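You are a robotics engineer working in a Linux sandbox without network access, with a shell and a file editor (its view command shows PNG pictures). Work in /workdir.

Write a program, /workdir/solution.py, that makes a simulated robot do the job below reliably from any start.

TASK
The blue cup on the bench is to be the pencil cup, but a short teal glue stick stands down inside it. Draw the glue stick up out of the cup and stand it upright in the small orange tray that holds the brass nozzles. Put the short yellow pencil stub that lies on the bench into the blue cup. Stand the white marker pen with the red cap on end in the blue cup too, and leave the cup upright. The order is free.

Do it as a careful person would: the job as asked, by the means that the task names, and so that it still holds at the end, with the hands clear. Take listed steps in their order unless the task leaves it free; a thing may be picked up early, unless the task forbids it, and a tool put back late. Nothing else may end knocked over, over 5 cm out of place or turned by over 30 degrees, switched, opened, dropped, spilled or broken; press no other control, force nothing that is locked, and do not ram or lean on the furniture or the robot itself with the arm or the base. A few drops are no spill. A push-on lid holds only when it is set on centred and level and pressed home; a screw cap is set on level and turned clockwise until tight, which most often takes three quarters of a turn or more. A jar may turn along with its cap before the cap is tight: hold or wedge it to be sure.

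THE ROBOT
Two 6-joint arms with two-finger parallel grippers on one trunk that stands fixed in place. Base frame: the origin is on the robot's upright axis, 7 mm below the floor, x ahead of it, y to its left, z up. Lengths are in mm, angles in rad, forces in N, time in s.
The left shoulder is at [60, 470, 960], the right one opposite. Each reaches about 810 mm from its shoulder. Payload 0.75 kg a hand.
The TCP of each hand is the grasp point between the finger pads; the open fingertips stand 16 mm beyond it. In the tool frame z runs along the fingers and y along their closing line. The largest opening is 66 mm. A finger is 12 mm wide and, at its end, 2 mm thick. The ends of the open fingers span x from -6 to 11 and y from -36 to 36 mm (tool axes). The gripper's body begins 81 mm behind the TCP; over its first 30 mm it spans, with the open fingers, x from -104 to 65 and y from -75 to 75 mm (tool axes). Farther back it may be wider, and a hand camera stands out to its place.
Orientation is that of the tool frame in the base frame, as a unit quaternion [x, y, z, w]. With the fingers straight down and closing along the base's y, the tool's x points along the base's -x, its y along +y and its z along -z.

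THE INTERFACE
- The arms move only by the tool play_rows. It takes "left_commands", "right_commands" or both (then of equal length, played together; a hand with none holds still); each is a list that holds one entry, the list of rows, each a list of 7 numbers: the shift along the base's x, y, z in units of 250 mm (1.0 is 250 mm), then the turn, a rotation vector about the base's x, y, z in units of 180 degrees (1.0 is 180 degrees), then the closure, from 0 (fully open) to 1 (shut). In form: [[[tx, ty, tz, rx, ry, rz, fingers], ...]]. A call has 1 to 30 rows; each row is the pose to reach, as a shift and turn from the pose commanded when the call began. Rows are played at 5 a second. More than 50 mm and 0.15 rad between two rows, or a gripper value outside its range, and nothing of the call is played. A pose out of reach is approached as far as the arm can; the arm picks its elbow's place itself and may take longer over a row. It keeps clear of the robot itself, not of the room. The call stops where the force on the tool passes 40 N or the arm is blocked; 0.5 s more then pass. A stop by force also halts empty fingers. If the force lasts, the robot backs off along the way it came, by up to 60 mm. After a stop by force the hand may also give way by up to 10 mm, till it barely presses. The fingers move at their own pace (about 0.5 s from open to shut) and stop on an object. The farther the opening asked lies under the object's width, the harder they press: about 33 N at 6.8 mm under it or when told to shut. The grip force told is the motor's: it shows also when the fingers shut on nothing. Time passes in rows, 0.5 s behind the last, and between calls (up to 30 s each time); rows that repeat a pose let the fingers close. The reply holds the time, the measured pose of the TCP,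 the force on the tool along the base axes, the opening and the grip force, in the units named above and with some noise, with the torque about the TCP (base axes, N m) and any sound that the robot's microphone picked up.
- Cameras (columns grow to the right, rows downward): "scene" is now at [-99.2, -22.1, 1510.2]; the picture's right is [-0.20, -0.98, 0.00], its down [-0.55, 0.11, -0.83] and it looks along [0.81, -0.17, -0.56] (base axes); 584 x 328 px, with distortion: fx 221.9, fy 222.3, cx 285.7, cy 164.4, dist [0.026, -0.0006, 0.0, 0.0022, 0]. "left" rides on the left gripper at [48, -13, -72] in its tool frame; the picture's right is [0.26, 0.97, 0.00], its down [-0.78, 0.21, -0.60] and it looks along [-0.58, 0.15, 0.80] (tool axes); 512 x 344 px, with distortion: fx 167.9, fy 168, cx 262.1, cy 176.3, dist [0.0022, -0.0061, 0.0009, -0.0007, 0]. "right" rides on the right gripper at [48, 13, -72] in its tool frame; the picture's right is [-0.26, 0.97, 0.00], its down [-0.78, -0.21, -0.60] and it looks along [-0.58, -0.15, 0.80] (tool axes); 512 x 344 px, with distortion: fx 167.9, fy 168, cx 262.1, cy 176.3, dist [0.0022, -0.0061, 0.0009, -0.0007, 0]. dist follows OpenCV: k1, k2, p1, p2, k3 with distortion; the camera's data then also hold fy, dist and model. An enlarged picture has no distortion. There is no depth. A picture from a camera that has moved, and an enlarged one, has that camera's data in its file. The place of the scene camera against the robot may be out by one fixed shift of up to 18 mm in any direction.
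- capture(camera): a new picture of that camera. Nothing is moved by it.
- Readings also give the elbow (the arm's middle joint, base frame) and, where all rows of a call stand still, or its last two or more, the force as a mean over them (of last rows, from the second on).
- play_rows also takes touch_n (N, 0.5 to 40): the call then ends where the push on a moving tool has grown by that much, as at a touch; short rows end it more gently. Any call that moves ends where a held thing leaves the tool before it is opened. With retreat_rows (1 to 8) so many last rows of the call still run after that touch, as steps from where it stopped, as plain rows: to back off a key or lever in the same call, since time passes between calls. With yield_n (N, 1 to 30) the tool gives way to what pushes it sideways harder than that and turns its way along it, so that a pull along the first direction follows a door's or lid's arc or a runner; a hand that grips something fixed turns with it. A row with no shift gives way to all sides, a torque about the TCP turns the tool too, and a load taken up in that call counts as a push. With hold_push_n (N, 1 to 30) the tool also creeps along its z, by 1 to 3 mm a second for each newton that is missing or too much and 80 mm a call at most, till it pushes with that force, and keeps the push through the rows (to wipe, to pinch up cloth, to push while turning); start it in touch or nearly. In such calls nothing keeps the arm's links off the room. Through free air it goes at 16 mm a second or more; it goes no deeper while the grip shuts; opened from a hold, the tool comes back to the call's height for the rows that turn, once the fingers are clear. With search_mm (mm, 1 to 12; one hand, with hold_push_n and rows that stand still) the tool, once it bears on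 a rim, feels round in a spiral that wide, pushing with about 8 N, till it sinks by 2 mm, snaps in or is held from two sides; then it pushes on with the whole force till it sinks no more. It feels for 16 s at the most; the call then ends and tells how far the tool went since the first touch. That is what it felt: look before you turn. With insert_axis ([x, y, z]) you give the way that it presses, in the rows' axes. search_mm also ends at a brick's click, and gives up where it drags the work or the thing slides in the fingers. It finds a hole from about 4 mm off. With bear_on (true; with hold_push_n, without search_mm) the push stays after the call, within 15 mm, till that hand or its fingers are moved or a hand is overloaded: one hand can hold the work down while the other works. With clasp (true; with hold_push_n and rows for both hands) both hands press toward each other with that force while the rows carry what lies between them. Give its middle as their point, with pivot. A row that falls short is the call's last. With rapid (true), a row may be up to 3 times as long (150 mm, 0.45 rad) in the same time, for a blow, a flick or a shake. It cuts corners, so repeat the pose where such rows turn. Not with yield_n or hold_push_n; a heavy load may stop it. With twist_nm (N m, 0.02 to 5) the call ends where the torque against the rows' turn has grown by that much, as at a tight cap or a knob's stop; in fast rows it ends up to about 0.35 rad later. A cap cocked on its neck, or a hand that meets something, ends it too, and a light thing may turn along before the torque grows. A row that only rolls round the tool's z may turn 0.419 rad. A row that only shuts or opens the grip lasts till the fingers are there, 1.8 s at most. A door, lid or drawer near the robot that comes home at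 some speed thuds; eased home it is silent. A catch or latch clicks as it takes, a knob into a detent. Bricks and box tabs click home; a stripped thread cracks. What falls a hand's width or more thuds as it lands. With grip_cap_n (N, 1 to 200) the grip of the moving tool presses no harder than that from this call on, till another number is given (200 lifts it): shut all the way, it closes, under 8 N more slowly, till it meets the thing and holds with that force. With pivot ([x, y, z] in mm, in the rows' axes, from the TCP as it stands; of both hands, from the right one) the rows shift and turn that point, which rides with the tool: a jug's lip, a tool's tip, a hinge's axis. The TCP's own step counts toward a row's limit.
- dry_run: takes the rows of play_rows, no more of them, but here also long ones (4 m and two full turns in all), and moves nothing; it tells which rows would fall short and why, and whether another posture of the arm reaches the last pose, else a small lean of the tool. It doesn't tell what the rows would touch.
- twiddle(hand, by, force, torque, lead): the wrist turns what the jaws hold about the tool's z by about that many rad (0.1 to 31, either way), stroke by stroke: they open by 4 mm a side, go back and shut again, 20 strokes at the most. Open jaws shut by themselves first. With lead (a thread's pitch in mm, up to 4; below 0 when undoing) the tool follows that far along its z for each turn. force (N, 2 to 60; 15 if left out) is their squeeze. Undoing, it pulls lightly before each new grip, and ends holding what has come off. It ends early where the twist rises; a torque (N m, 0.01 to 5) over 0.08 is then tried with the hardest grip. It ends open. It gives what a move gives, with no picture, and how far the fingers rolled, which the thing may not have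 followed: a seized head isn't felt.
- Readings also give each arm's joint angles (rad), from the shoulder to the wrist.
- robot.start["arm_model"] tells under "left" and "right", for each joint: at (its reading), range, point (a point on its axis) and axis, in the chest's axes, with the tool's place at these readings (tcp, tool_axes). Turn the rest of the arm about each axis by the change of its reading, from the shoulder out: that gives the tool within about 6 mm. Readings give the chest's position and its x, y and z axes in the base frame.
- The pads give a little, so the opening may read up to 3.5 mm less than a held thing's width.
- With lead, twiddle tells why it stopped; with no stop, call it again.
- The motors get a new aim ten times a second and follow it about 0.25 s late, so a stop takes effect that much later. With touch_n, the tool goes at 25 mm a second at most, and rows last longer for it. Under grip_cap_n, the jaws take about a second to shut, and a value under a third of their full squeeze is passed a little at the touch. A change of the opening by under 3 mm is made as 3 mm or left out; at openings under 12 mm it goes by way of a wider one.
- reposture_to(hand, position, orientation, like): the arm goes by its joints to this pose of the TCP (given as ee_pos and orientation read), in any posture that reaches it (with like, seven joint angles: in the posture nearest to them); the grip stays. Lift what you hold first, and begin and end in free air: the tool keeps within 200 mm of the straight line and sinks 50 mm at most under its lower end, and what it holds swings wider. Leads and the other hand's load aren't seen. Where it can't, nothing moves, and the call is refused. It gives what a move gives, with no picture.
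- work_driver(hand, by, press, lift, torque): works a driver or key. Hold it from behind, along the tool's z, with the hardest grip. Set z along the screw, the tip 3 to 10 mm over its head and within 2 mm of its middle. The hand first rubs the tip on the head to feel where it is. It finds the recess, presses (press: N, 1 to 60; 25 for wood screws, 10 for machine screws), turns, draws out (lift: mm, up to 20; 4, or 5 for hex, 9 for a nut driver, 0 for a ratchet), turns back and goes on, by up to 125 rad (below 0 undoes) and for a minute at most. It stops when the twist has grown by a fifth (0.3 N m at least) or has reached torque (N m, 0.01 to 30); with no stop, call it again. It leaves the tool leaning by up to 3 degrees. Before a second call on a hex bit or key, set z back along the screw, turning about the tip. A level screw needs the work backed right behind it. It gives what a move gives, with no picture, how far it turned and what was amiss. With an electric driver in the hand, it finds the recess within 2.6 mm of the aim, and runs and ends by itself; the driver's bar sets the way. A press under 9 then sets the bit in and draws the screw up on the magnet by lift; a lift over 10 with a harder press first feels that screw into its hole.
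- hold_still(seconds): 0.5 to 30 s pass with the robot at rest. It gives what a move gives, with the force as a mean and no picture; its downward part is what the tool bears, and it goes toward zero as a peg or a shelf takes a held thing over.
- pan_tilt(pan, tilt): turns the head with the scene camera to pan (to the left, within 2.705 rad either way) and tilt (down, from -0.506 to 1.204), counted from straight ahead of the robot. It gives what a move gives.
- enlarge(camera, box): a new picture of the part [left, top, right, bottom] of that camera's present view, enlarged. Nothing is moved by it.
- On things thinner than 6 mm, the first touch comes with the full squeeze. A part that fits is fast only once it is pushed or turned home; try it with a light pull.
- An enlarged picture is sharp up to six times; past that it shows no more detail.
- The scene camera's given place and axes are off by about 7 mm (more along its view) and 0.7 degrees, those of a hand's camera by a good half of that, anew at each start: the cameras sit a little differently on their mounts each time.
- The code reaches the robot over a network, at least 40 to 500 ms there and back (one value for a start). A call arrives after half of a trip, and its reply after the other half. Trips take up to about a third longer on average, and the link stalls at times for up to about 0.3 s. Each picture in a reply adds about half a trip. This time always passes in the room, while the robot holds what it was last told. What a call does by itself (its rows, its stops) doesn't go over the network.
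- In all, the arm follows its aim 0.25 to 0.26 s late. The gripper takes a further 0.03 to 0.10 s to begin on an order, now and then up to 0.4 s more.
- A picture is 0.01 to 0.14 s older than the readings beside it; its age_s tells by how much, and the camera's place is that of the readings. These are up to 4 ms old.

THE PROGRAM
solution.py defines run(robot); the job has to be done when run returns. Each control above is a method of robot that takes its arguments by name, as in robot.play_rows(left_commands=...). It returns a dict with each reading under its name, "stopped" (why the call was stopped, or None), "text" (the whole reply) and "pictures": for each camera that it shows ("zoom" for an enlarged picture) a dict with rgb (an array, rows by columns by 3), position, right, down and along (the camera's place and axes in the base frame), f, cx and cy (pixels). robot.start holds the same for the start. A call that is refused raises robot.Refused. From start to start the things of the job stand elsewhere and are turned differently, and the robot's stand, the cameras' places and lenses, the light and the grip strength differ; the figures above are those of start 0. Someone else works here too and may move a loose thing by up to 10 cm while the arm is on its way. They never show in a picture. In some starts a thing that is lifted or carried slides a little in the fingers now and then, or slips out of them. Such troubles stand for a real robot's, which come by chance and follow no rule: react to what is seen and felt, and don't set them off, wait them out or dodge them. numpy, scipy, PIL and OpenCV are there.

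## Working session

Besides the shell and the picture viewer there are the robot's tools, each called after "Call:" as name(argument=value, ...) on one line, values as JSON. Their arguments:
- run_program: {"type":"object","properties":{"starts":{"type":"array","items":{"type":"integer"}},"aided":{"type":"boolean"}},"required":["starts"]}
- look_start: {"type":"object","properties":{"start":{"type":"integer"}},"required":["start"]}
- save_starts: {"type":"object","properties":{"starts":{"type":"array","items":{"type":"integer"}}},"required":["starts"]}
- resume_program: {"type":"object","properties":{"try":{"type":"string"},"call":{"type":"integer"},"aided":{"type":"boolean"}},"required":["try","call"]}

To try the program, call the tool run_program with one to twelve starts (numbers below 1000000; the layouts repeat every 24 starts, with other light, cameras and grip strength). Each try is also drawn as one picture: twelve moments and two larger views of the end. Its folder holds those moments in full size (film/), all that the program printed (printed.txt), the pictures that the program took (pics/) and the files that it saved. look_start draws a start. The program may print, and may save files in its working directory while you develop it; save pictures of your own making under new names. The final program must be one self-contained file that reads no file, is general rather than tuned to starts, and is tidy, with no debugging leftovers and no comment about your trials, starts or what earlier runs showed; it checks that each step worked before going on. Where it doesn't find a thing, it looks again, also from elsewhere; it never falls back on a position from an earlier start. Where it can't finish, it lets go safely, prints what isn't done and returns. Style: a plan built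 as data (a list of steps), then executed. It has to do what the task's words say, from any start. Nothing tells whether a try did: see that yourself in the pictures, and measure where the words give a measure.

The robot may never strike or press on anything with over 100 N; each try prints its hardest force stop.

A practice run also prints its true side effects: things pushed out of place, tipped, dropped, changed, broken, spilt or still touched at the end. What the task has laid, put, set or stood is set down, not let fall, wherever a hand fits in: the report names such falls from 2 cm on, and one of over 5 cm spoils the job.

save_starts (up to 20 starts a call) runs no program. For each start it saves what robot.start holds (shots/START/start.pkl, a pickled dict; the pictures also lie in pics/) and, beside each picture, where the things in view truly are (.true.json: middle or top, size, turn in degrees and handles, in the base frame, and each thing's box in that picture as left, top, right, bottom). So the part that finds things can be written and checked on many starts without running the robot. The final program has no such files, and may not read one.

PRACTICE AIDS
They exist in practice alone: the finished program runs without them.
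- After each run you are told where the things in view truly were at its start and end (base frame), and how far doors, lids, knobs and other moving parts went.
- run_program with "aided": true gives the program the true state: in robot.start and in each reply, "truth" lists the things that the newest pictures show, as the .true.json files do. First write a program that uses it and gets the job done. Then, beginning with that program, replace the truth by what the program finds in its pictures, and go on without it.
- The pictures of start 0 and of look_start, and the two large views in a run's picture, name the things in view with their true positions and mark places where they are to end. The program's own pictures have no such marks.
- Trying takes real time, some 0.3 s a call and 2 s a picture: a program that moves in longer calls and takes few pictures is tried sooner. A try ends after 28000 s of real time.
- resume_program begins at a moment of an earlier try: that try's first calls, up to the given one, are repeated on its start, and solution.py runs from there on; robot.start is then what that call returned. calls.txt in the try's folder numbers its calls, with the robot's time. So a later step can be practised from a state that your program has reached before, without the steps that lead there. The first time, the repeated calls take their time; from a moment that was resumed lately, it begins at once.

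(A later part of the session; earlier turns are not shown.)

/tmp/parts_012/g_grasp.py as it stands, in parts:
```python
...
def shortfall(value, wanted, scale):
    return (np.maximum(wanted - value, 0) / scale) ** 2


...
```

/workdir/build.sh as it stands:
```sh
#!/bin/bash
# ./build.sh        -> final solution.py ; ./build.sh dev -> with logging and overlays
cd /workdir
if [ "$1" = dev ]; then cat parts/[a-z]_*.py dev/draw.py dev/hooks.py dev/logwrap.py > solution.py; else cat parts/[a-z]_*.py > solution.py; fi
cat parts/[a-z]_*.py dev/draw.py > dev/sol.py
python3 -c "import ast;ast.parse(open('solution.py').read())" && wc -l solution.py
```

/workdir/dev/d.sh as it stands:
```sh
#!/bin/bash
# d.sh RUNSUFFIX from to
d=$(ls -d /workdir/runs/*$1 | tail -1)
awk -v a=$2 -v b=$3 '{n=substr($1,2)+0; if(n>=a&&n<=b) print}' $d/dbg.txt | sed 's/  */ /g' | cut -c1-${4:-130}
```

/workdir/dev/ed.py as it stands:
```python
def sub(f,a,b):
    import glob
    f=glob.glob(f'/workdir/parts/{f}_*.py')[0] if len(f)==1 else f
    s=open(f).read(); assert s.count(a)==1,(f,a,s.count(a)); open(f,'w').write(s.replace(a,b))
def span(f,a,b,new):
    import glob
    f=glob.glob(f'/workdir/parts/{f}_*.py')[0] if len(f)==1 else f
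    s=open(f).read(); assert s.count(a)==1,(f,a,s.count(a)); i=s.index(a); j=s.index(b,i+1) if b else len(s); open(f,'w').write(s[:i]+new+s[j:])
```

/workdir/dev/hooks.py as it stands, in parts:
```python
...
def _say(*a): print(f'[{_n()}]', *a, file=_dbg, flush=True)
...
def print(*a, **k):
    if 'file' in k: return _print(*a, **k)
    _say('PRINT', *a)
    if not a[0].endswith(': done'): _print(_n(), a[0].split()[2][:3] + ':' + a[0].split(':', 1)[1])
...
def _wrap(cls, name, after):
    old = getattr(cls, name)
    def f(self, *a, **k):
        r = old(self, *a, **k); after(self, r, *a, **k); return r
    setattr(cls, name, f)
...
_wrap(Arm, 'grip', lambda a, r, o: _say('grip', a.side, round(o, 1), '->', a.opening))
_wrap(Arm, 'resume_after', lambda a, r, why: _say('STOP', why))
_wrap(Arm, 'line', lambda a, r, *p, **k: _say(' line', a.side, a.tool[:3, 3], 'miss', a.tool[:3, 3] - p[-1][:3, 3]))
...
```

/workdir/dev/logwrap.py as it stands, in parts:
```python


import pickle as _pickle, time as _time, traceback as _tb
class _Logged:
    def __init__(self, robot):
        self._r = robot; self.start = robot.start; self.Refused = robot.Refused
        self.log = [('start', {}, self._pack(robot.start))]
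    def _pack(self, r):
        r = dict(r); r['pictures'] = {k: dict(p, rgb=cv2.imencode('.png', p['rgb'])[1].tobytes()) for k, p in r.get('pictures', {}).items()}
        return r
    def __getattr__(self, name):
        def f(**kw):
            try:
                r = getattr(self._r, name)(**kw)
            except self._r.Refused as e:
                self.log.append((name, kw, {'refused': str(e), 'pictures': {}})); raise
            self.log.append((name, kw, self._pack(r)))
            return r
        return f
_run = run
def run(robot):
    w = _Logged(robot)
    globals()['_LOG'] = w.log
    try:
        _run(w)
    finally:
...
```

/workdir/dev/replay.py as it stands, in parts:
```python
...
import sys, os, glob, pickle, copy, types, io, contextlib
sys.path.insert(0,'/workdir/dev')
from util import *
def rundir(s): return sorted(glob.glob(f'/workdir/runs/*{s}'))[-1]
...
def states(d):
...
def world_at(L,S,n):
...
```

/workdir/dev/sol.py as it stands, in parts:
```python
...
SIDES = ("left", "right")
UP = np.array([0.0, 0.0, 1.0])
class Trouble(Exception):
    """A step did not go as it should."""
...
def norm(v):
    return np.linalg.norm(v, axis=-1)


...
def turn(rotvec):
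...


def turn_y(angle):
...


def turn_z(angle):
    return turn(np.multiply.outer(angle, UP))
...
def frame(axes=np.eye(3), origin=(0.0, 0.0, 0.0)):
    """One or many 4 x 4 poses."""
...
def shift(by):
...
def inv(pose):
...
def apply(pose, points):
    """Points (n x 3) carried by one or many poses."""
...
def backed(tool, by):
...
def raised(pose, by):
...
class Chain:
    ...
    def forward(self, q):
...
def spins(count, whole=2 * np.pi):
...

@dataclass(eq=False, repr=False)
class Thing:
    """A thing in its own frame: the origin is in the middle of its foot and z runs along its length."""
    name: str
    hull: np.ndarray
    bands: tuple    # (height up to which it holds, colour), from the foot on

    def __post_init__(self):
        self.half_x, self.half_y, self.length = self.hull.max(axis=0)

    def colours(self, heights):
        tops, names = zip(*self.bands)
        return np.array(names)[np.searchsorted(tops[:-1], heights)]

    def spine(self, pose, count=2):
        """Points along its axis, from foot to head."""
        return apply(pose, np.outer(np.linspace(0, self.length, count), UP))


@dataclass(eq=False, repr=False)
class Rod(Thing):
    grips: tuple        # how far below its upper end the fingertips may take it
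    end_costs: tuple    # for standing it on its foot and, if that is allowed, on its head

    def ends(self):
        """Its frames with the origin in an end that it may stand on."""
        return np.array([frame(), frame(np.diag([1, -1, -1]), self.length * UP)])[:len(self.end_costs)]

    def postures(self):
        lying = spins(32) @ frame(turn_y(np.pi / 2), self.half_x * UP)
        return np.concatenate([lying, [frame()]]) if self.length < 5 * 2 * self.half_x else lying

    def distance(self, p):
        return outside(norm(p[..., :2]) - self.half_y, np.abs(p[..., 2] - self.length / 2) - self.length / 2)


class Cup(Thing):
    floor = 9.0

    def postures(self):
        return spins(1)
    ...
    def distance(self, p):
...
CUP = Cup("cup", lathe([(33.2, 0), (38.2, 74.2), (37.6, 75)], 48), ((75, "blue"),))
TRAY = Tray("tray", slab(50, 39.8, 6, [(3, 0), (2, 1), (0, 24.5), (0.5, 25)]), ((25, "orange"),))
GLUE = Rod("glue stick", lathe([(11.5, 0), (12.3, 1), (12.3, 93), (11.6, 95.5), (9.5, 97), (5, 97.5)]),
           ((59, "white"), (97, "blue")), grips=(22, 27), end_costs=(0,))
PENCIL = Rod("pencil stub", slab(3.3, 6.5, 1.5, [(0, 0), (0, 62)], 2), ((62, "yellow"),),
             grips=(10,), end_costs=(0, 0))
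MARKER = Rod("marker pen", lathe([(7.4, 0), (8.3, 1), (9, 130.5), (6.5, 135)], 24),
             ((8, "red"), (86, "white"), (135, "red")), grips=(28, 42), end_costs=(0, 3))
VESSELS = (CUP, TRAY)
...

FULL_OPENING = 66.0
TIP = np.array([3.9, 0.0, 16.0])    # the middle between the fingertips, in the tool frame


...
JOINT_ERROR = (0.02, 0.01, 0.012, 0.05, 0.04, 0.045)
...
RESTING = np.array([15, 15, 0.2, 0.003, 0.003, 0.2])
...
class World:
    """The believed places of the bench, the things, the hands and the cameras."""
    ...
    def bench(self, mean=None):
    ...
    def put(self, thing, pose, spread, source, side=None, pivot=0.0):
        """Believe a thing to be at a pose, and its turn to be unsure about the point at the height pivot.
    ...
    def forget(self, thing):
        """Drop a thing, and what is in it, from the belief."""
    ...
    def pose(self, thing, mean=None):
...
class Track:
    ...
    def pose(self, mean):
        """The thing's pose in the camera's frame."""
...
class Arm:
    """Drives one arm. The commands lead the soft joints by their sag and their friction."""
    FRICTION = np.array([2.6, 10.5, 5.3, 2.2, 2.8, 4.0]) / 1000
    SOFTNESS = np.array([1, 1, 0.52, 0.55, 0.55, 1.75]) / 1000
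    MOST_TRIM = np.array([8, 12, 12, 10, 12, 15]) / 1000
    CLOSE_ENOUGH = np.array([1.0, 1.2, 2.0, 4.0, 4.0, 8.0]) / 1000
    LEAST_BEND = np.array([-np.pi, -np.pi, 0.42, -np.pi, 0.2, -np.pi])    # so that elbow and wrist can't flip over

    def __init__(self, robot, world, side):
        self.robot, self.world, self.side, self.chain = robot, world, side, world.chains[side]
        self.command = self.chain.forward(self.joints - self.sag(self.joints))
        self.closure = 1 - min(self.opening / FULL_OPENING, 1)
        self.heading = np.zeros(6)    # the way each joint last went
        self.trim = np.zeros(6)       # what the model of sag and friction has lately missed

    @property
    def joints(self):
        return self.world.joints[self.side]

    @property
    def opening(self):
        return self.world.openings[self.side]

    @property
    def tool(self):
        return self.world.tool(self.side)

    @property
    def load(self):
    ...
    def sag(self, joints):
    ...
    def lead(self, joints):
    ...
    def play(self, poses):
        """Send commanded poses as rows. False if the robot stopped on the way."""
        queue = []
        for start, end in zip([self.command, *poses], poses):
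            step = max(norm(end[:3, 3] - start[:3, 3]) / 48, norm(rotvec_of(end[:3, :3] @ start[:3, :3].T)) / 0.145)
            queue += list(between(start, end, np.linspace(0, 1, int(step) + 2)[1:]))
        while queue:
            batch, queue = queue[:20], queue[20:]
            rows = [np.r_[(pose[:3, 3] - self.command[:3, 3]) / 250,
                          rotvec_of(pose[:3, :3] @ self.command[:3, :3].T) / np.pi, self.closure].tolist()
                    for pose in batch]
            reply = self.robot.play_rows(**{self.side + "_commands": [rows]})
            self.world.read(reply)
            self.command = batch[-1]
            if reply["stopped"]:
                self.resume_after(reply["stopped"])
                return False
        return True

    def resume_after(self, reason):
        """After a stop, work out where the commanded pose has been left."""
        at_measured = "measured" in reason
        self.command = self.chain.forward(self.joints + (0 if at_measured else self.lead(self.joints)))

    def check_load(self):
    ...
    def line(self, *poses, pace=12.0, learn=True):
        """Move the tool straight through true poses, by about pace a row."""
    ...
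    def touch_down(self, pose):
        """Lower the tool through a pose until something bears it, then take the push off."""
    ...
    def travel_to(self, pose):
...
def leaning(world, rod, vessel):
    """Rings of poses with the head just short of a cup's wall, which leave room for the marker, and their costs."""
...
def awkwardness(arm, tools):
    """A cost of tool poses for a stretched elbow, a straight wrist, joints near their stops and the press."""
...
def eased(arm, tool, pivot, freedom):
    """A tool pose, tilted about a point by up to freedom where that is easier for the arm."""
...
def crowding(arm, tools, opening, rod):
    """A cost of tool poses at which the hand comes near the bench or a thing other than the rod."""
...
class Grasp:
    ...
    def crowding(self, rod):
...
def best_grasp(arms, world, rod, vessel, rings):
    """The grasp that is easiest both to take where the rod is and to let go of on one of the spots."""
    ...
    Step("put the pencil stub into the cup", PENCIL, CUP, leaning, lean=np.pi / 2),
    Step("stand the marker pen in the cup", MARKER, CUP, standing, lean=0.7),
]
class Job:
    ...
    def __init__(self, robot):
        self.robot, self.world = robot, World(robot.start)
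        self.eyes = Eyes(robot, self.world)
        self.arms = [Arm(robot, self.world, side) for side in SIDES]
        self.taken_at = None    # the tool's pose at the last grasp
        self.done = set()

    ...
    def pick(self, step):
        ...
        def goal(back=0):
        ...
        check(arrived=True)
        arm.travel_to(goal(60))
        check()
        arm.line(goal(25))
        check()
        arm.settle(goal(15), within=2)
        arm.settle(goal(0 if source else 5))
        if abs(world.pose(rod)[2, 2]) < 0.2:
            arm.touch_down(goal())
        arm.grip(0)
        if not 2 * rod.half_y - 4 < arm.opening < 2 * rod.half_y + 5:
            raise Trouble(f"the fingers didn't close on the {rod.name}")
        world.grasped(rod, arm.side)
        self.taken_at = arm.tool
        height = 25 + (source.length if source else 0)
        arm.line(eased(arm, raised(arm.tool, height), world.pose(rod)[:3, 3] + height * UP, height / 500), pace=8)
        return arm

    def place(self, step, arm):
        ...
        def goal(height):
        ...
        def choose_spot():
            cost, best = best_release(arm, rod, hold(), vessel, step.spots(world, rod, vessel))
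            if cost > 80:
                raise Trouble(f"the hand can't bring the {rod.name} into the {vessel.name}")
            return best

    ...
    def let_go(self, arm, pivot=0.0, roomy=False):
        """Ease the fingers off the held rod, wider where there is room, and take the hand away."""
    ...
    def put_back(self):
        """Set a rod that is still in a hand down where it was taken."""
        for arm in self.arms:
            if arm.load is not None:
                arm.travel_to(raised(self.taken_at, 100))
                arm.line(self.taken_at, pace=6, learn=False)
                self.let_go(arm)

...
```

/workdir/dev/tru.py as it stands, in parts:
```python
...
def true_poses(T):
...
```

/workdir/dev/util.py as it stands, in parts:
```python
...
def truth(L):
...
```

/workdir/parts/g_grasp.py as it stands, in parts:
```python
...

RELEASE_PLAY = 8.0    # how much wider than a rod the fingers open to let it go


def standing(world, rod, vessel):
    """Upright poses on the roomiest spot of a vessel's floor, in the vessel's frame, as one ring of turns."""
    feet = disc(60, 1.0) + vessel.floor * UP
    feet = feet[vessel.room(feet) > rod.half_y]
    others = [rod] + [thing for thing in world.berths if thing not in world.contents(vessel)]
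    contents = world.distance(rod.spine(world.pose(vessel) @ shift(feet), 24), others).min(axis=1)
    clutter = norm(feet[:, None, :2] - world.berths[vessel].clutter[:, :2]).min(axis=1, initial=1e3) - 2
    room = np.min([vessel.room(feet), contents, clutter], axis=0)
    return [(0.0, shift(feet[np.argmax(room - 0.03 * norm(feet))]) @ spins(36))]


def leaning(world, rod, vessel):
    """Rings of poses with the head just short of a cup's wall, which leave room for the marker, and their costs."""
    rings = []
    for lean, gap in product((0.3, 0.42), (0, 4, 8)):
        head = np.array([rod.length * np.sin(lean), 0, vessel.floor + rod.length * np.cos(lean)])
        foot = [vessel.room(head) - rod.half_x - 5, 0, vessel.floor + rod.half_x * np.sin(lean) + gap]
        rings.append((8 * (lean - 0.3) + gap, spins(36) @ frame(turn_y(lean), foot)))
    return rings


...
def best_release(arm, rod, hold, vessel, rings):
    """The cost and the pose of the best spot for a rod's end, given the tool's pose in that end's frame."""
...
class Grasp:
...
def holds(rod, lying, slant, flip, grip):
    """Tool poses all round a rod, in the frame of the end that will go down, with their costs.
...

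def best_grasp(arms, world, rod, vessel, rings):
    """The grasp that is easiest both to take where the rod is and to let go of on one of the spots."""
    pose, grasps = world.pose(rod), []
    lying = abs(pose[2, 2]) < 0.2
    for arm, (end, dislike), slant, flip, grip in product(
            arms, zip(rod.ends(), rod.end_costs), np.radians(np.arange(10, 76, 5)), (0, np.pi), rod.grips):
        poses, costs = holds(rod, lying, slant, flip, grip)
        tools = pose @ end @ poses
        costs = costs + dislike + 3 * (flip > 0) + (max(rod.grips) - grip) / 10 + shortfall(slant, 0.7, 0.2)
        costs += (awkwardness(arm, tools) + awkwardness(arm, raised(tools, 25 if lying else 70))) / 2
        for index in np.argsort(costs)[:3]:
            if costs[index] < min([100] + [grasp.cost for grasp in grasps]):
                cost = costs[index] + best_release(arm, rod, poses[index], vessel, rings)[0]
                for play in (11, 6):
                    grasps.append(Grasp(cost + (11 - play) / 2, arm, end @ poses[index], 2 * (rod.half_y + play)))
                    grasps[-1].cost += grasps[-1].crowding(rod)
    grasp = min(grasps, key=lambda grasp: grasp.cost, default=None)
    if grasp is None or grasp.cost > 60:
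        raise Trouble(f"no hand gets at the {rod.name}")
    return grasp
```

```bash
cd /workdir && python3 - <<'E'
import sys; sys.path.insert(0,'dev')
from ed import *
sub('e','''                self.resume_after(reply["stopped"])
                return False
        return True

    def resume_after(self, reason):
        """After a stop, work out where the commanded pose has been left."""
        at_measured = "measured" in reason
        self.command = self.chain.forward(self.joints + (0 if at_measured else self.lead(self.joints)))
''','''                self.resume()
                return False
        return True

    def resume(self):
        """A stop leaves the commanded pose where the arm was; the arm has sagged from there since."""
        self.command = self.chain.forward(self.joints - 0.72 * self.sag(self.joints))
''')
sub('e','MOST_TRIM = np.array([8, 12, 12, 10, 12, 15]) / 1000','MOST_TRIM = np.array([15, 18, 18, 20, 20, 25]) / 1000')
sub('dev/hooks.py',"_wrap(Arm, 'resume_after', lambda a, r, why: _say('STOP', why))","_wrap(Arm, 'resume', lambda a, r: _say('STOP', _LOG[-1][2]['stopped'][:90]))")
E
./build.sh dev; grep -n "GRASP\|PRINT" runs/013_start5/dbg.txt | head -30; cat dev/plantest.py
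```

```text
1632 solution.py
23:[32] GRASP glue stick left 0.6 46.6 slant 40
60:[71] GRASP pencil stub left 3.7 35.0 slant -35
81:[92] PRINT put the pencil stub into the cup: the hand can't bring the pencil stub into the cup
85:[96] PRINT put the pencil stub into the cup: the hand can't bring the pencil stub into the cup
87:[97] PRINT put the pencil stub into the cup: the hand can't bring the pencil stub into the cup
89:[98] PRINT put the pencil stub into the cup: the hand can't bring the pencil stub into the cup
91:[99] PRINT put the pencil stub into the cup: the hand can't bring the pencil stub into the cup
93:[100] PRINT put the pencil stub into the cup: the hand can't bring the pencil stub into the cup
95:[101] PRINT put the pencil stub into the cup: the hand can't bring the pencil stub into the cup
97:[102] PRINT put the pencil stub into the cup: the hand can't bring the pencil stub into the cup
106:[112] GRASP marker pen right 22.6 40.0 slant -20
114:[120] PRINT stand the marker pen in the cup: the marker pen is not where it was
120:[127] PRINT stand the marker pen in the cup: no hand gets at the marker pen
123:[129] PRINT stand the marker pen in the cup: no hand gets at the marker pen
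126:[131] PRINT stand the marker pen in the cup: no hand gets at the marker pen
129:[133] PRINT stand the marker pen in the cup: no hand gets at the marker pen
132:[135] PRINT stand the marker pen in the cup: no hand gets at the marker pen
135:[137] PRINT stand the marker pen in the cup: no hand gets at the marker pen
138:[139] PRINT stand the marker pen in the cup: no hand gets at the marker pen
141:[141] PRINT stand the glue stick in the tray: done
142:[141] PRINT put the pencil stub into the cup: NOT done, the hand can't bring the pencil stub into the cup
143:[141] PRINT stand the marker pen in the cup: NOT done, no hand gets at the marker pen
import sys,glob,time; sys.path.insert(0,'dev')
from util import *
from tru import *
np.set_printoptions(precision=2,suppress=True,linewidth=200)
for d in sorted(glob.glob('runs/00[67]_start*')):
    L=load(d); w=World(L[0][2]); arms=[Arm(None,w,s) for s in SIDES]
    TP,z=true_poses(truth(L)); w.level=z
    for t,p in TP.items(): w.put(t,p,RESTING,lambda mean:frame())
    w.press=apply(TP[CUP],np.array([[-400,-118,0.]]))[0]
    w.berths[TRAY].clutter=np.array([[sx*13+dx,-8+dy,7.5] for sx in(-1,1) for dx in(-3,0,3) for dy in np.linspace(-7,7,7)])
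    out=d[-2:]
    for rod,ves,fn in((GLUE,TRAY,standing),(PENCIL,CUP,leaning),(MARKER,CUP,standing)):
        t0=time.time(); spots=fn(w,rod,ves)
        try: g=best_grasp(arms,w,rod,ves,spots)
        except Trouble as e: out+=' | '+str(e); continue
        up=int(g.hold[2,2]>0); end=rod.ends()[up]; h=inv(end)@g.hold
        c,sp=best_release(g.arm,rod,h,ves,spots); spots=[w.pose(ves)@sp]; i=0
        q1=w.joints_for(g.arm.side,w.pose(rod)@g.hold); q2=w.joints_for(g.arm.side,spots[i]@h)
        out+=f' | {g.arm.side[0]} {g.cost:4.1f} u{up}f{int(h[2,0]>0)} b{np.degrees(np.arcsin(-h[2,2])):.0f} s{np.degrees(np.arcsin((w.pose(rod)@g.hold)[2,1])):3.0f} e{q1[2]:.2f}/{q2[2]:.2f}'+(f' l{tilt_of(sp):.2f} z{sp[2,3]:.0f}' if rod is PENCIL else '')
        w.put(rod,spots[i]@inv(end),RESTING,lambda mean:frame())
    print(out,f'{time.time()-t0:.1f}')
```

```bash
cd /workdir && dev/d.sh 013_start5 70 93; cat > /tmp/t.py <<'E'
import sys; sys.path.insert(0,'dev')
from replay import *
from sol import *
np.set_printoptions(precision=2,suppress=True,linewidth=200)
d=rundir('013_start5'); L=load(d); S=states(d)
print(sorted(S))
for n in (91,96):
    w,v=world_at(L,S,n)
    arm=Arm(None,w,'left'); rod=PENCIL; vessel=CUP
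    end = max(rod.ends(), key=lambda end: norm((inv(arm.tool) @ w.pose(rod) @ end)[:3, 3]))
    hold=inv(w.pose(rod) @ end) @ arm.tool
    print(hold, w.press, w.pose(CUP)[:3,3])
    for base,spots in leaning(w,rod,vessel):
        tools = w.pose(vessel) @ spots @ hold
        costs = base + (awkwardness(arm, tools) + awkwardness(arm, raised(tools, 30))) / 2
        few = np.argsort(costs)[:9]
        print(base,costs[few],crowding(arm,tools[few],21,rod))
E
python3 /tmp/t.py
```

```text
[70] obs scene strain 0 tra 0.12/1.00 cup 1.00/1.00 mar 1.00/0.93 bench 860.3
[71] obs scene strain 0 tra 0.68/1.00 glu 0.43/0.77 pen 1.00/0.97 bench 860.3
[71] GRASP pencil stub left 3.7 35.0 slant -35
[72] grip left 35.0 -> 35.3
[74] travel left [378.3 100.1 980.3] [1.03, 0.62, 0.99, -0.41, 1.75, -0.64]
[75] obs scene strain 0 tra 0.68/1.00 glu 0.33/0.65 pen 1.00/1.00 bench 860.4
[76] obs left strain 1 tra 0.35/0.95 pen 0.90/1.00 bench 861.0
[77] travel left [378.7 80.3 923.6] [1.03, 0.77, 0.9, -0.37, 1.75, -0.65]
[78] obs scene strain 0 tra 0.40/1.00 pen 1.00/0.98 bench 861.0
[79] obs left strain 0 pen 1.00/1.00 bench 861.2
[80] line left [382. 98.6 893.8] miss [ 0.6 0.4 -1.6]
[81] obs scene strain 0 tra 0.12/1.00 pen 0.68/1.00 bench 861.2
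[82] obs left strain 1 tra 0.22/0.92 pen 1.00/1.00 bench 861.5
[83] line left [382.8 104. 882.1] miss [ 0.1 0.2 -5.5]
[84] line left [384.7 110.3 877.9] miss [ 1. 0.8 -1.5]
[85] line left [384.7 110.1 877.8] miss [ 1. 0.6 -1.6]
[86] line left [383.9 110.3 876.4] miss [-0.3 -2. 4.1]
[87] line left [383.7 110.5 877. ] miss [-0.2 0.2 1.6]
[88] grip left 0 -> 12.0
[89] line left [382.1 110.6 900.4] miss [-1.2 0.1 -1.5]
[90] travel left [ 509.2 39.1 1045.9] [0.76, 0.48, 1.12, 0.02, 0.85, 0.16]
[91] obs scene strain 1 tra 0.23/1.00 cup 0.93/1.00 mar 1.00/0.93 pen 0.60/0.89 bench 861.4
[92] obs left strain 2 cup 0.67/0.93 mar 0.65/0.51 pen 0.73/1.00 bench 861.6
[92] PRINT put the pencil stub into the cup: the hand can't bring the pencil stub into the cup
[93] line left [ 506.8 40. 1110.8] miss [-0.6 0.5 4. ]
[15, 16, 17, 18, 19, 20, 21, 22, 23, 24, 25, 26, 27, 28, 29, 30, 31, 32, 36, 37, 39, 40, 42, 43, 50, 51, 53, 54, 57, 58, 68, 69, 70, 71, 75, 76, 78, 79, 81, 82, 91, 92, 96, 97, 98, 99, 100, 101, 102, 111, 112, 116, 117, 119, 120, 124, 125, 126, 127, 128, 129, 130, 131, 132, 133, 134, 135, 136, 137, 138, 139, 140, 141]
[[ -0.57  -0.     0.82 -12.04]
 [  0.     1.    -0.     0.  ]
 [ -0.82  -0.    -0.57  66.36]
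 [  0.     0.     0.     1.  ]] [482.03 460.27 868.54] [554.42  20.09 861.53]
0.0 [  1.95   2.05   2.55   2.89   4.61  10.06 112.56 249.18 443.95] [0. 0. 0. 0. 0. 0. 0. 0. 0.]
4.0 [  6.14   6.23   6.77   7.14  10.24  18.71 200.82 262.3  446.92] [0. 0. 0. 0. 0. 0. 0. 0. 0.]
8.0 [ 10.34  10.44  11.02  11.41  17.15  29.37 243.91 278.68 449.93] [0. 0. 0. 0. 0. 0. 0. 0. 0.]
0.96 [241.66 245.04 269.49 292.92 441.35 441.47 441.9  442.05 442.59] [0. 0. 0. 0. 0. 0. 0. 0. 0.]
4.96 [253.88 258.29 291.01 325.45 444.45 444.56 444.98 445.13 445.66] [0. 0. 0. 0. 0. 0. 0. 0. 0.]
8.96 [269.19 275.07 321.51 390.12 447.57 447.69 448.1  448.25 448.77] [0. 0. 0. 0. 0. 0. 0. 0. 0.]
[[ -0.66   0.     0.75 -13.27]
 [ -0.01   1.    -0.01  -0.25]
 [ -0.75  -0.01  -0.66  69.19]
 [  0.     0.     0.     1.  ]] [482.03 460.27 868.54] [554.9   19.62 861.62]
0.0 [241.48 247.   266.86 306.97 441.23 441.42 441.77 442.02 442.46] [0. 0. 0. 0. 0. 0. 0. 0. 0.]
4.0 [254.06 261.32 288.05 351.36 444.35 444.54 444.88 445.13 445.56] [0. 0. 0. 0. 0. 0. 0. 0. 0.]
8.0 [269.91 279.69 317.94 447.28 447.51 447.7  448.03 448.28 448.7 ] [0. 0. 0. 0. 0. 0. 0. 0. 0.]
0.96 [440.84 440.87 440.95 441.04 441.19 441.34 441.56 441.76 442.04] [0. 0. 0. 0. 0. 0. 0. 0. 0.]
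4.96 [444.03 444.06 444.14 444.23 444.38 444.53 444.74 444.94 445.21] [0. 0. 0. 0. 0. 0. 0. 0. 0.]
8.96 [447.26 447.29 447.36 447.45 447.6  447.74 447.96 448.15 448.42] [0. 0. 0. 0. 0. 0. 0. 0. 0.]
```

```bash
cd /workdir && cat dev/tru.py dev/score.py; cat > dev/moves.py <<'E'
import sys,glob,pickle; import numpy as np
for d in sorted(sum((glob.glob(f'runs/{a}_*') for a in sys.argv[1:]),[])):
    try: L=pickle.load(open(d+'/log.pkl','rb'))
    except Exception: continue
    last={}
    for i,(n,k,r) in enumerate(L):
        for t in r.get('truth',[]):
            if t['name'] in('printed cup','glue stick','screw tray','carpenter pencil','marker pen') and 'centre' in t:
                c=np.array(t['centre']); 
                if t['name'] in last:
                    j,o=last[t['name']]; c0=np.array(o['centre'])
                    if np.linalg.norm(c-c0)>15 and abs(c[2]-c0[2])<1.5 and abs(c0[2]-first[t['name']])<1.5: print(d[5:],t['name'][:9],j,i,c0[:2].round(),(c-c0)[:2].round(),round(np.linalg.norm(c-c0)),{k:(o[k],t[k]) for k in t if 'turn' in k or 'yaw' in k})
                else:
                    if not last: first={}
                    first[t['name']]=c[2]
                last[t['name']]=(i,t)
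E
python3 dev/moves.py '00[4-9]' '01*'
```

```text
import json, glob, numpy as np
from sol import *
NAMES={CUP:'printed cup',TRAY:'screw tray',MARKER:'marker pen',PENCIL:'carpenter pencil',GLUE:'glue stick'}
def true_poses(T):
    o={}
    z=(T['printed cup']['foot_top_z'][0]+T['printed cup']['centre'][2]-37.6+T['screw tray']['centre'][2]-12.5)/3
    for k,n in NAMES.items():
        t=T[n]; c=np.array(t['centre']); y=np.radians(t['yaw'])
        if k in(CUP,TRAY): o[k]=frame(turn_z(y),[c[0],c[1],z])
        elif k is GLUE: o[k]=frame(np.eye(3),[c[0],c[1],z+9])
        elif k is MARKER: o[k]=frame(turn_z(y)@turn_y(np.pi/2),[c[0],c[1],z+9])@shift([0,0,-67.5])
        else: o[k]=frame(turn_z(y+np.pi/2)@turn_y(np.pi/2),[c[0],c[1],z+3.3])@shift([0,0,-31])
    return o,z
"""one line per aided run: final truth of the three rods, bench error, moves, stops"""
import sys,re,pickle,glob
import numpy as np
for d in sorted(glob.glob(f'/workdir/runs/{sys.argv[1]}*'),key=lambda d:int(d.split('start')[1])):
    L=pickle.load(open(d+'/log.pkl','rb')); T={}; notes=[]
    for i,(n,kw,r) in enumerate(L):
        for t in r.get('truth',[]):
            if 'size' in t and 'centre' in t: T[t['name']]=t
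        for l in r.get('text','').split('\n') if n=='play_rows' else []:
            if not re.match(r'(t:|left_|right_|chest|head pan|(left|right) joints allow|stops so|hardest)',l): notes.append(f'{i} {l[:70]}')
    g=open(d+'/dbg.txt').read(); b=re.findall(r'bench (\d+\.\d)',g)
    out=d.split('start')[1]
    if 'printed cup' in T:
        out+=f" dz {float(b[-1])-T['printed cup']['foot_top_z'][0]:.0f} tilts "+' '.join(str(T.get(k,{}).get('tilt')) for k in('glue stick','carpenter pencil','marker pen'))
    print(out,'grips',*re.findall(r'grip \w+ 0 -> ([\d.]+)',g),'|',' ; '.join(notes[:4]))
009_start4 glue stic 218 219 [523.  26.] [11. 95.] 96 {'yaw': (-162.0, -153.0)}
009_start4 printed c 218 219 [522.  32.] [ 8. 95.] 95 {'yaw': (-134.0, -123.0)}
009_start4 glue stic 221 222 [534. 121.] [ 1. 16.] 16 {'yaw': (-153.0, -149.0)}
012_start0 carpenter 118 119 [502. 121.] [-53.   3.] 53 {'yaw': (-121.0, -121.0)}
012_start3 marker pe 101 102 [ 612. -243.] [-60.  12.] 61 {'yaw': (-166.0, -170.0)}
012_start3 marker pe 102 103 [ 552. -231.] [-15.   3.] 15 {'yaw': (-170.0, -171.0)}
012_start6 carpenter 67 68 [433. 115.] [-58. -22.] 62 {'yaw': (-136.0, -130.0)}
012_start7 carpenter 63 64 [478. 137.] [-46.  65.] 80 {'yaw': (-9.0, -7.0)}
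013_start1 carpenter 78 79 [398.  53.] [-35. -29.] 45 {'yaw': (-53.0, -52.0)}
013_start10 carpenter 77 78 [445.  43.] [14. 71.] 72 {'yaw': (-143.0, -143.0)}
013_start11 carpenter 82 83 [467. 113.] [  3. -57.] 57 {'yaw': (116.0, 114.0)}
013_start5 marker pe 117 118 [638. -82.] [76.  3.] 76 {'yaw': (-33.0, -24.0)}
013_start9 marker pe 116 117 [ 595. -101.] [ 67. -30.] 73 {'yaw': (-163.0, -163.0)}
```

```bash
cd /workdir && cat > dev/layouts.py <<'E'
import sys,glob,time,os; sys.path.insert(0,'/workdir/dev')
from util import *
from tru import *
np.set_printoptions(precision=2,suppress=True,linewidth=200)
def layouts():
    if not os.path.exists('/workdir/dev/layouts.pkl'):
        o={}
        for d in sorted(glob.glob('/workdir/runs/00[67]_start*')):
            L=load(d); o[int(d.split('start')[1])%24]=(L[0][2],truth(L))
        pickle.dump(o,open('/workdir/dev/layouts.pkl','wb'))
    return pickle.load(open('/workdir/dev/layouts.pkl','rb'))
def make(start,T):
    w=World(start); arms=[Arm(None,w,s) for s in SIDES]
    TP,z=true_poses(T); w.level=z
    for t,p in TP.items(): w.put(t,p,RESTING,lambda mean:frame())
    w.press=apply(TP[CUP],np.array([[-400,-118,0.]]))[0]
    w.berths[TRAY].clutter=np.array([[sx*13+dx,-8+dy,7.5] for sx in(-1,1) for dx in(-3,0,3) for dy in np.linspace(-7,7,7)])
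    return w,arms,TP
E
cat > dev/movetest.py <<'E'
from layouts import *
rng=np.random.default_rng(0); tot=bad=0
for k,(start,T) in sorted(layouts().items()):
    if len(sys.argv)>1 and k%2!=int(sys.argv[1]): continue
    out=f'{k:2d}'
    for rod,fn in((PENCIL,leaning),(MARKER,standing)):
        w,arms,TP=make(start,T); w.forget(GLUE)
        if rod is MARKER: w.forget(PENCIL)
        out+=' | '+str(rod.spine(TP[rod],3)[1][:2].round())
        for a in np.arange(8)*np.pi/4:
            for s in SIDES: w.belief.mean[w.belief.slots[s,'joints']]=0.7*np.array(JOINT_ERROR)*rng.normal(size=6)
            p=shift(85*np.array([np.cos(a),np.sin(a),0]))@TP[rod]
            if w.distance(rod.spine(p,14),[rod]).min()<rod.half_y+15: out+='   .'; continue
            w.put(rod,p,RESTING,lambda mean:frame()); tot+=1
            try: g=best_grasp(arms,w,rod,CUP,fn(w,rod,CUP)); out+=f' {g.arm.side[0]}{g.cost:2.0f}'
            except Trouble as e: out+='  XX'; bad+=1
    print(out,'cup',TP[CUP][:2,3].round(),flush=True)
print(bad,tot)
E
cd dev && export OMP_NUM_THREADS=1 OPENBLAS_NUM_THREADS=1 && time (python3 movetest.py 0 > /tmp/m0 & python3 movetest.py 1 > /tmp/m1; wait); sort -n /tmp/m0 /tmp/m1
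```

```text
 0 | [502. 121.] l 5 l16 l 8 l 6 l 5 l 4   .   . | [ 629. -151.] r 7 r 8 r 7 r 7 r 6 r 5 r 4 r 4 cup [531.  18.]
 1 | [398.  53.] r 1   .   . r 1 r 1 r 2 r 3 r 2 | [ 646. -197.]  XX  XX r27   . r 5 r 4 r 4 r21 cup [525. -45.]
 2 | [409. 172.]   . l 1 l 1 l 1 l 1 l 1   .   . | [ 542. -167.] r 1 r 1 r 1 r 1 r 1 r 1 r 1 r 1 cup [536.  27.]
 3 | [321.  11.] l 5 l 6 r 1 r 1 r 1 r 1 r 1 r 1 | [ 612. -243.] r 3 r 1 r 1 r 2 r 3 r 4 r 4 r 4 cup [505. -32.]
3 164
 4 | [420.  27.]   . l 3 l 1 l 1 l 1 r 7 r 7   . | [ 624. -216.] r 2 r 3 r 1 r 1 r 1 r 1 r 1 r 1 cup [522.  30.]
4 151
 5 | [385. 143.] l 5   .   . l 3 l 3 l 5 l 5 l 5 | [638. -82.]  XX  XX   .   . r 7 r 5 r 6 r26 cup [551.  20.]
 6 | [433. 115.] l 6 l 7 l 8 l10 l 9 l 7 l 8   . | [ 567. -138.] r26 r27   . r 4 r 2 r 1 r 2 r 9 cup [547.  23.]
 7 | [478. 137.]   . l 5 l 1 l 1 l 1   .   .   . | [485.   5.]   .   .   . l 5 l 4 r 3 l 4 l 9 cup [541.  64.]
 8 | [454. -77.]   .   .   . l 2 r 1 r 1   .   . | [ 511. -165.] r 5 r 4 r 4 r 4 r 5 r 5 r 6 r 6 cup [504. -10.]
 9 | [439. 186.]   .   .   . l 8 l 7 l 3 l 3   . | [ 595. -101.] r 9 r11 r 7 r 5 r 4 r 5 r 5 r 5 cup [550.  89.]
10 | [445.  43.]   . l 5 l 7 l10 r 9 l 8 l 7   . | [ 620. -132.] r 6 r 8 r 7 r 7 r 5 r 5 r 4 r 4 cup [519. -11.]
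11 | [467. 113.] l12 l 2 l 2 l 2 r 2 r 2   .   . | [ 609. -254.] r 4 r 4 r 4 r 5 r 6 r 6 r 6 r 7 cup [519.  -5.]
12 | [426.  30.]   .   .   . l 2 l 2 l 3 r 7   . | [ 621. -118.] r 6 r 7 r 4 r 4 r 2 r 2 r 1 r 1 cup [532.  23.]
13 | [482.  -8.]   .   . l 6   . r 8 l 6 r 8   . | [ 629. -119.] r 9 r11 r14 r 5 r 7 r 6 r 5 r 4 cup [554.   6.]
14 | [318. 101.] l 2 l 1 l 1 l 1 l 1 l 2 l 1 l 1 | [ 628. -130.]  XX  XX  XX r12 r 2 r 1 r 2 r13 cup [528.  44.]
15 | [389.   5.]   .   .   . l 9 r 1 r 1 r 1 r 1 | [ 578. -291.] r 9 r 7 r 4 r 4 r 1 r 1 r 1 r 5 cup [526. -39.]
16 | [350.  92.] r 1 l 4 l 4 r 1 r 1 r 1 r 1 r 1 | [ 622. -249.] r 5 r 6 r 5 r 4 r 4 r 4 r 4 r 4 cup [511. -27.]
17 | [365.  86.] l 6 l 5 l 4 l 5 l 4 l 5 l 5 l 6 | [550. -96.] r25   .   . l 6 r 1 r 1 r 4 r 8 cup [546.   5.]
18 | [336.  55.] l 4 l 6 l 6 l 3 l 3 l 3 l 4 l 4 | [ 476. -113.] r 1   .   . r 1 r 1 r 1 r 1 r 1 cup [536.   2.]
19 | [433. 130.]   .   . l 6 l 6 r 1 r 2 r 2 r 3 | [ 536. -159.] r 5 r 6   .   . r 7 r 6 r 5 r 5 cup [526. -22.]
20 | [ 321. -207.]   . r 1 r 1 r 1 r 1 r 1 r 1 r 1 | [ 310. -494.] r 4   . r 1 r 1 r 3 r 3 r 2 r 1 cup [ 374. -382.]
21 | [443.  26.]   . l11 r 2 r 1 r 1 r 2   .   . | [ 617. -131.] r 7 r 8 r17 r13 r 6 r 6 r 4 r 4 cup [506. -25.]
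22 | [439.  42.]   . l 6 l 5 r 2 r 2 r 2 r 2   . | [ 527. -161.] r13   .   . r 1 r 1 r 1 r 2 r 4 cup [533. -13.]
23 | [434. -11.]   .   . l 3 l 4 l 4 l 8   .   . | [496. -96.] r 2 r 9   . r 1 r 1 r 1 r 1 r 1 cup [518.  40.]
real	1m50.442s
user	3m32.019s
sys	0m0.363s
```

```bash
cd /workdir && python3 - <<'E'
import sys; sys.path.insert(0,'dev')
from ed import *
sub('g','''def standing(world, rod, vessel):
    """Upright poses on the roomiest spot of a vessel's floor, in the vessel's frame, as one ring of turns."""''','''def standing(world, rod, vessel, leans=(0.0,)):
    """Rings of poses on the roomiest spot of a vessel's floor, in the vessel's frame, and their costs."""''')
sub('g','''    return [(0.0, shift(feet[np.argmax(room - 0.03 * norm(feet))]) @ spins(36))]
''','''    ring = shift(feet[np.argmax(room - 0.03 * norm(feet))]) @ spins(36)
    return [(40 * abs(lean), ring @ frame(turn_y(lean), rod.half_x * abs(lean) * UP)) for lean in leans]
''')
sub('g','''    for lean, gap in product((0.3, 0.42), (0, 4, 8)):''','''    for (lean, cost), gap in product(((0.3, 0), (0.42, 1), (0.18, 5), (0.06, 10)), (0, 4, 8)):''')
sub('g','rings.append((8 * (lean - 0.3) + gap,','rings.append((cost + gap,')
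span('g','def best_grasp(','    return grasp\n','''def best_grasp(arms, world, rod, vessel, rings):
    """The grasp that is easiest both to take where the rod is and to let go of on one of the spots.

    A lying rod that is hard to get at is taken askew; the closing fingers swing it round.
    """
    pose, best = world.pose(rod), Grasp(WORST_COST, None, None, 0.0)
    lying = abs(pose[2, 2]) < 0.2
    for skew, arm, (end, dislike), grip in product(
            (0, -0.4, 0.4, -0.8, 0.8) if lying else (0,), arms, zip(rod.ends(), rod.end_costs), rod.grips):
        pivot = shift((rod.length - grip) * UP)
        swung = end @ pivot @ frame(turn([skew, 0, 0])) @ inv(pivot)
        base = dislike + (max(rod.grips) - grip) / 10
        if skew:
            gap = world.distance(rod.spine(pose @ swung, 16), [rod]).min()
            base += 8 + 12 * abs(skew) + shortfall(gap, rod.half_y + 4, 1)
        for slant, flip in product(np.radians(np.arange(10, 76, 5)), (0, np.pi)) if base < best.cost else ():
            poses, costs = holds(rod, lying, slant, flip, grip)
            tools = pose @ swung @ poses
            costs = costs + base + 3 * (flip > 0) + shortfall(slant, 0.7, 0.2)
            costs += (awkwardness(arm, tools) + awkwardness(arm, raised(tools, 25 if lying else 70))) / 2
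            for index in np.argsort(costs)[:3]:
                if costs[index] < best.cost:
                    cost = costs[index] + best_release(arm, rod, poses[index], vessel, rings)[0]
                    for play in (11, 6):
                        grasp = Grasp(cost + (11 - play) / 2, arm, swung @ poses[index], 2 * (rod.half_y + play + 6 * abs(skew)))
                        grasp.cost += grasp.crowding(rod)
                        best = min(best, grasp, key=lambda option: option.cost)
    if best.arm is None:
        raise Trouble(f"no hand gets at the {rod.name}")
    return best
''')
sub('g','''RELEASE_PLAY = 8.0    # how much wider than a rod the fingers open to let it go
''','''RELEASE_PLAY = 8.0    # how much wider than a rod the fingers open to let it go
WORST_COST = 60.0     # of a grasp or a release that is still tried
''')
sub('h','MARKER, CUP, standing, lean=0.7)','MARKER, CUP, partial(standing, leans=(0, -0.12, 0.12, -0.25, 0.25)), lean=0.7)')
E
cat dev/ed.py; tail -45 parts/g_grasp.py | head -12; tail -5 parts/g_grasp.py
```

```text
def sub(f,a,b):
    import glob
    f=glob.glob(f'/workdir/parts/{f}_*.py')[0] if len(f)==1 else f
    s=open(f).read(); assert s.count(a)==1,(f,a,s.count(a)); open(f,'w').write(s.replace(a,b))
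def span(f,a,b,new):
    import glob
    f=glob.glob(f'/workdir/parts/{f}_*.py')[0] if len(f)==1 else f
    s=open(f).read(); assert s.count(a)==1,(f,a,s.count(a)); i=s.index(a); j=s.index(b,i+1) if b else len(s); open(f,'w').write(s[:i]+new+s[j:])
    The fingers point at that end by the angle slant; on a lying rod their tips come down to the bench.
    """
    if lying:
        widest = 0.55 if rod.half_x > 5 else 0.2
        angles = np.linspace(-widest, widest, 11)
        depths = (rod.half_x - rod.half_y * np.abs(np.sin(angles))) / np.cos(angles) - 5 * np.sin(slant)
        costs = 6 * (angles / widest) ** 2 + 6 * (angles / widest) ** 4
    else:
        angles = np.linspace(0, 2 * np.pi, 24 if rod.half_x > 5 else 2, endpoint=False)
        depths, costs = np.full(len(angles), 7.0), np.zeros(len(angles))
    tips = np.outer(depths, [1, 0, 0]) + (rod.length - grip) * UP
    return frame(turn_z(angles)) @ frame(turn_y(np.pi / 2 + slant) @ turn_z(flip), tips) @ shift(-TIP), costs
                        best = min(best, grasp, key=lambda option: option.cost)
    if best.arm is None:
        raise Trouble(f"no hand gets at the {rod.name}")
    return best
    return grasp
```

```bash
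cd /workdir && python3 - <<'E'
import sys; sys.path.insert(0,'dev')
from ed import *
span('g','@dataclass\nclass Grasp:',None,'''@dataclass
class Grasp:
    cost: float
    arm: Arm = None
    hold: np.ndarray = None    # the tool's pose in the rod's frame
    span: float = 0.0          # the opening at which the fingers meet the rod
    opening: float = 0.0

    def crowding(self, rod):
        tool = self.arm.world.pose(rod) @ self.hold
        return crowding(self.arm, np.array([backed(tool, by) for by in (0, 20, 40, 60)]), self.opening, rod).max()


def holds(rod, lying, slant, flip, grip, span):
    """Tool poses all round a rod, in the frame of the end that will go down, with their costs.

    The fingers point at that end by the angle slant; on a lying rod their tips come down to the bench.
    """
    if lying:
        widest = min(0.55, 1.3 * rod.half_x / span) if rod.round else 0.2
        angles = np.linspace(-widest, widest, 11)
        depths = (rod.half_x - rod.half_y * np.abs(np.sin(angles))) / np.cos(angles) - 5 * np.sin(slant)
        costs = 6 * (angles / widest) ** 2 + 6 * (angles / widest) ** 4
    else:
        angles = np.linspace(0, 2 * np.pi, 24 if rod.round else 2, endpoint=False)
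        depths, costs = np.full(len(angles), 7.0), np.zeros(len(angles))
    tips = np.outer(depths, [1, 0, 0]) + (rod.length - grip) * UP
    poses = frame(turn_z(angles)) @ frame(turn_y(np.pi / 2 + slant) @ turn_z(flip), tips) @ shift(-TIP)
    return poses, costs + 3 * (flip > 0) + (max(rod.grips) - grip) / 10 + shortfall(slant, 0.7, 0.2)


def best_grasp(arms, world, rod, vessel, rings):
    """The grasp that is easiest both to take where the rod is and to let go of on one of the spots.

    A lying rod that is hard to get at is taken askew, and the closing fingers swing it round.
    """
    pose, best = world.pose(rod), Grasp(WORST_COST)
    lying = abs(pose[2, 2]) < 0.2
    skews = (0, -0.4, 0.4, -0.8, 0.8) if lying else (0,)
    for skew, arm, (end, base), grip in product(skews, arms, zip(rod.ends(), rod.end_costs), rod.grips):
        pivot = shift((rod.length - grip) * UP)
        swung = end @ pivot @ frame(turn([skew, 0, 0])) @ inv(pivot)
        span = (2 * rod.half_y + PAD_WIDTH * abs(np.sin(skew))) / np.cos(skew)
        if skew:
            gap = world.distance(rod.spine(pose @ swung, 16), [rod]).min()
            base += 8 + 12 * abs(skew) + shortfall(gap, rod.half_y + 4, 1)
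        for slant, flip in product(np.radians(np.arange(10, 76, 5)), (0, np.pi)) if base < best.cost else ():
            poses, costs = holds(rod, lying, slant, flip, grip, span)
            tools = pose @ swung @ poses
            costs += base + (awkwardness(arm, tools) + awkwardness(arm, raised(tools, 25 if lying else 70))) / 2
            for index in np.argsort(costs)[:3]:
                if costs[index] < best.cost:
                    cost = costs[index] + best_release(arm, rod, poses[index], vessel, rings)[0]
                    for play, tightness in ((22, 0), (12, 2.5)):
                        grasp = Grasp(cost + tightness, arm, swung @ poses[index], span, span + play)
                        grasp.cost += grasp.crowding(rod)
                        best = min(best, grasp, key=lambda option: option.cost)
    if best.arm is None:
        raise Trouble(f"no hand gets at the {rod.name}")
    return best
''')
sub('b','''    def ends(self):''','''    @property
    def round(self):
        return self.half_x > 0.9 * self.half_y

    def ends(self):''')
sub('b','FULL_OPENING = 66.0\n','FULL_OPENING = 66.0\nPAD_WIDTH = 14.0\n')
sub('h','''            arm.touch_down(goal())
        arm.grip(0)''','''            arm.touch_down(goal())
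            if abs(arm.tool[2, 1]) > 0.15:
                arm.grip(grasp.span + 7)
                arm.touch_down(goal())
        arm.grip(0)''')
E
./build.sh dev; cd dev && export OMP_NUM_THREADS=1 OPENBLAS_NUM_THREADS=1 && time (python3 movetest.py 0 > /tmp/m0 & python3 movetest.py 1 > /tmp/m1; wait); sort -n /tmp/m0 /tmp/m1 | grep -E "XX|[lr][2-5][0-9]"
```

```text
1653 solution.py
 1 | [398.  53.] r 1   .   . r 1 r 1 r 2 r 3 r 2 | [ 646. -197.] r58  XX r27   . r 5 r 4 r 4 r21 cup [525. -45.]
 5 | [385. 143.] l 5   .   . l 3 l 3 l 5 l 5 l 5 | [638. -82.]  XX  XX   .   . r 7 r 5 r 6 r26 cup [551.  20.]
 6 | [433. 115.] l 6 l 7 l 8 l10 l 9 l 7 l 8   . | [ 567. -138.] r26 r27   . r 4 r 2 r 1 r 2 r 9 cup [547.  23.]
14 | [318. 101.] l 2 l 1 l 1 l 1 l 1 l 2 l 1 l 1 | [ 628. -130.] r40  XX r47 r12 r 2 r 1 r 2 r13 cup [528.  44.]
17 | [365.  86.] l 6 l 5 l 4 l 5 l 4 l 5 l 5 l 6 | [550. -96.] r25   .   . l 6 r 1 r 1 r 4 r 8 cup [546.   5.]
real	2m53.483s
user	5m25.866s
sys	0m0.307s
```

```bash
cd /workdir && python3 - <<'E'
import sys; sys.path.insert(0,'dev')
from ed import *
sub('b','grips=(28, 42)','grips=(42, 28, 14)')
sub('g','(max(rod.grips) - grip) / 10','shortfall(grip, rod.grips[0], 11)')
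sub('b','grips=(22, 27)','grips=(27, 22)')
sub('b','# how far below its upper end the fingertips may take it','# how far below its upper end the fingertips may take it, best first')
sub('h','''        self.taken_at = None    # the tool's pose at the last grasp
''','''        self.taken_from = None    # the pose of the rod that was grasped last
''')
sub('h','self.taken_at = arm.tool','self.taken_from = world.pose(rod)')
sub('h','''                arm.travel_to(raised(self.taken_at, 100))
                arm.line(self.taken_at, pace=6, learn=False)
                self.let_go(arm)''','''                tool = self.taken_from @ inv(self.world.pose(arm.load)) @ arm.tool
                arm.travel_to(eased(arm, raised(tool, 85), self.taken_from[:3, 3] + 85 * UP, 0.2))
                arm.line(raised(tool, 5), pace=7)
                arm.touch_down(tool)
                self.let_go(arm)''')
sub('h','''            if cost > 80:
''','''            if cost > WORST_COST + 20:
                self.put_back()
''')
E
./build.sh dev
```

```text
1656 solution.py
```

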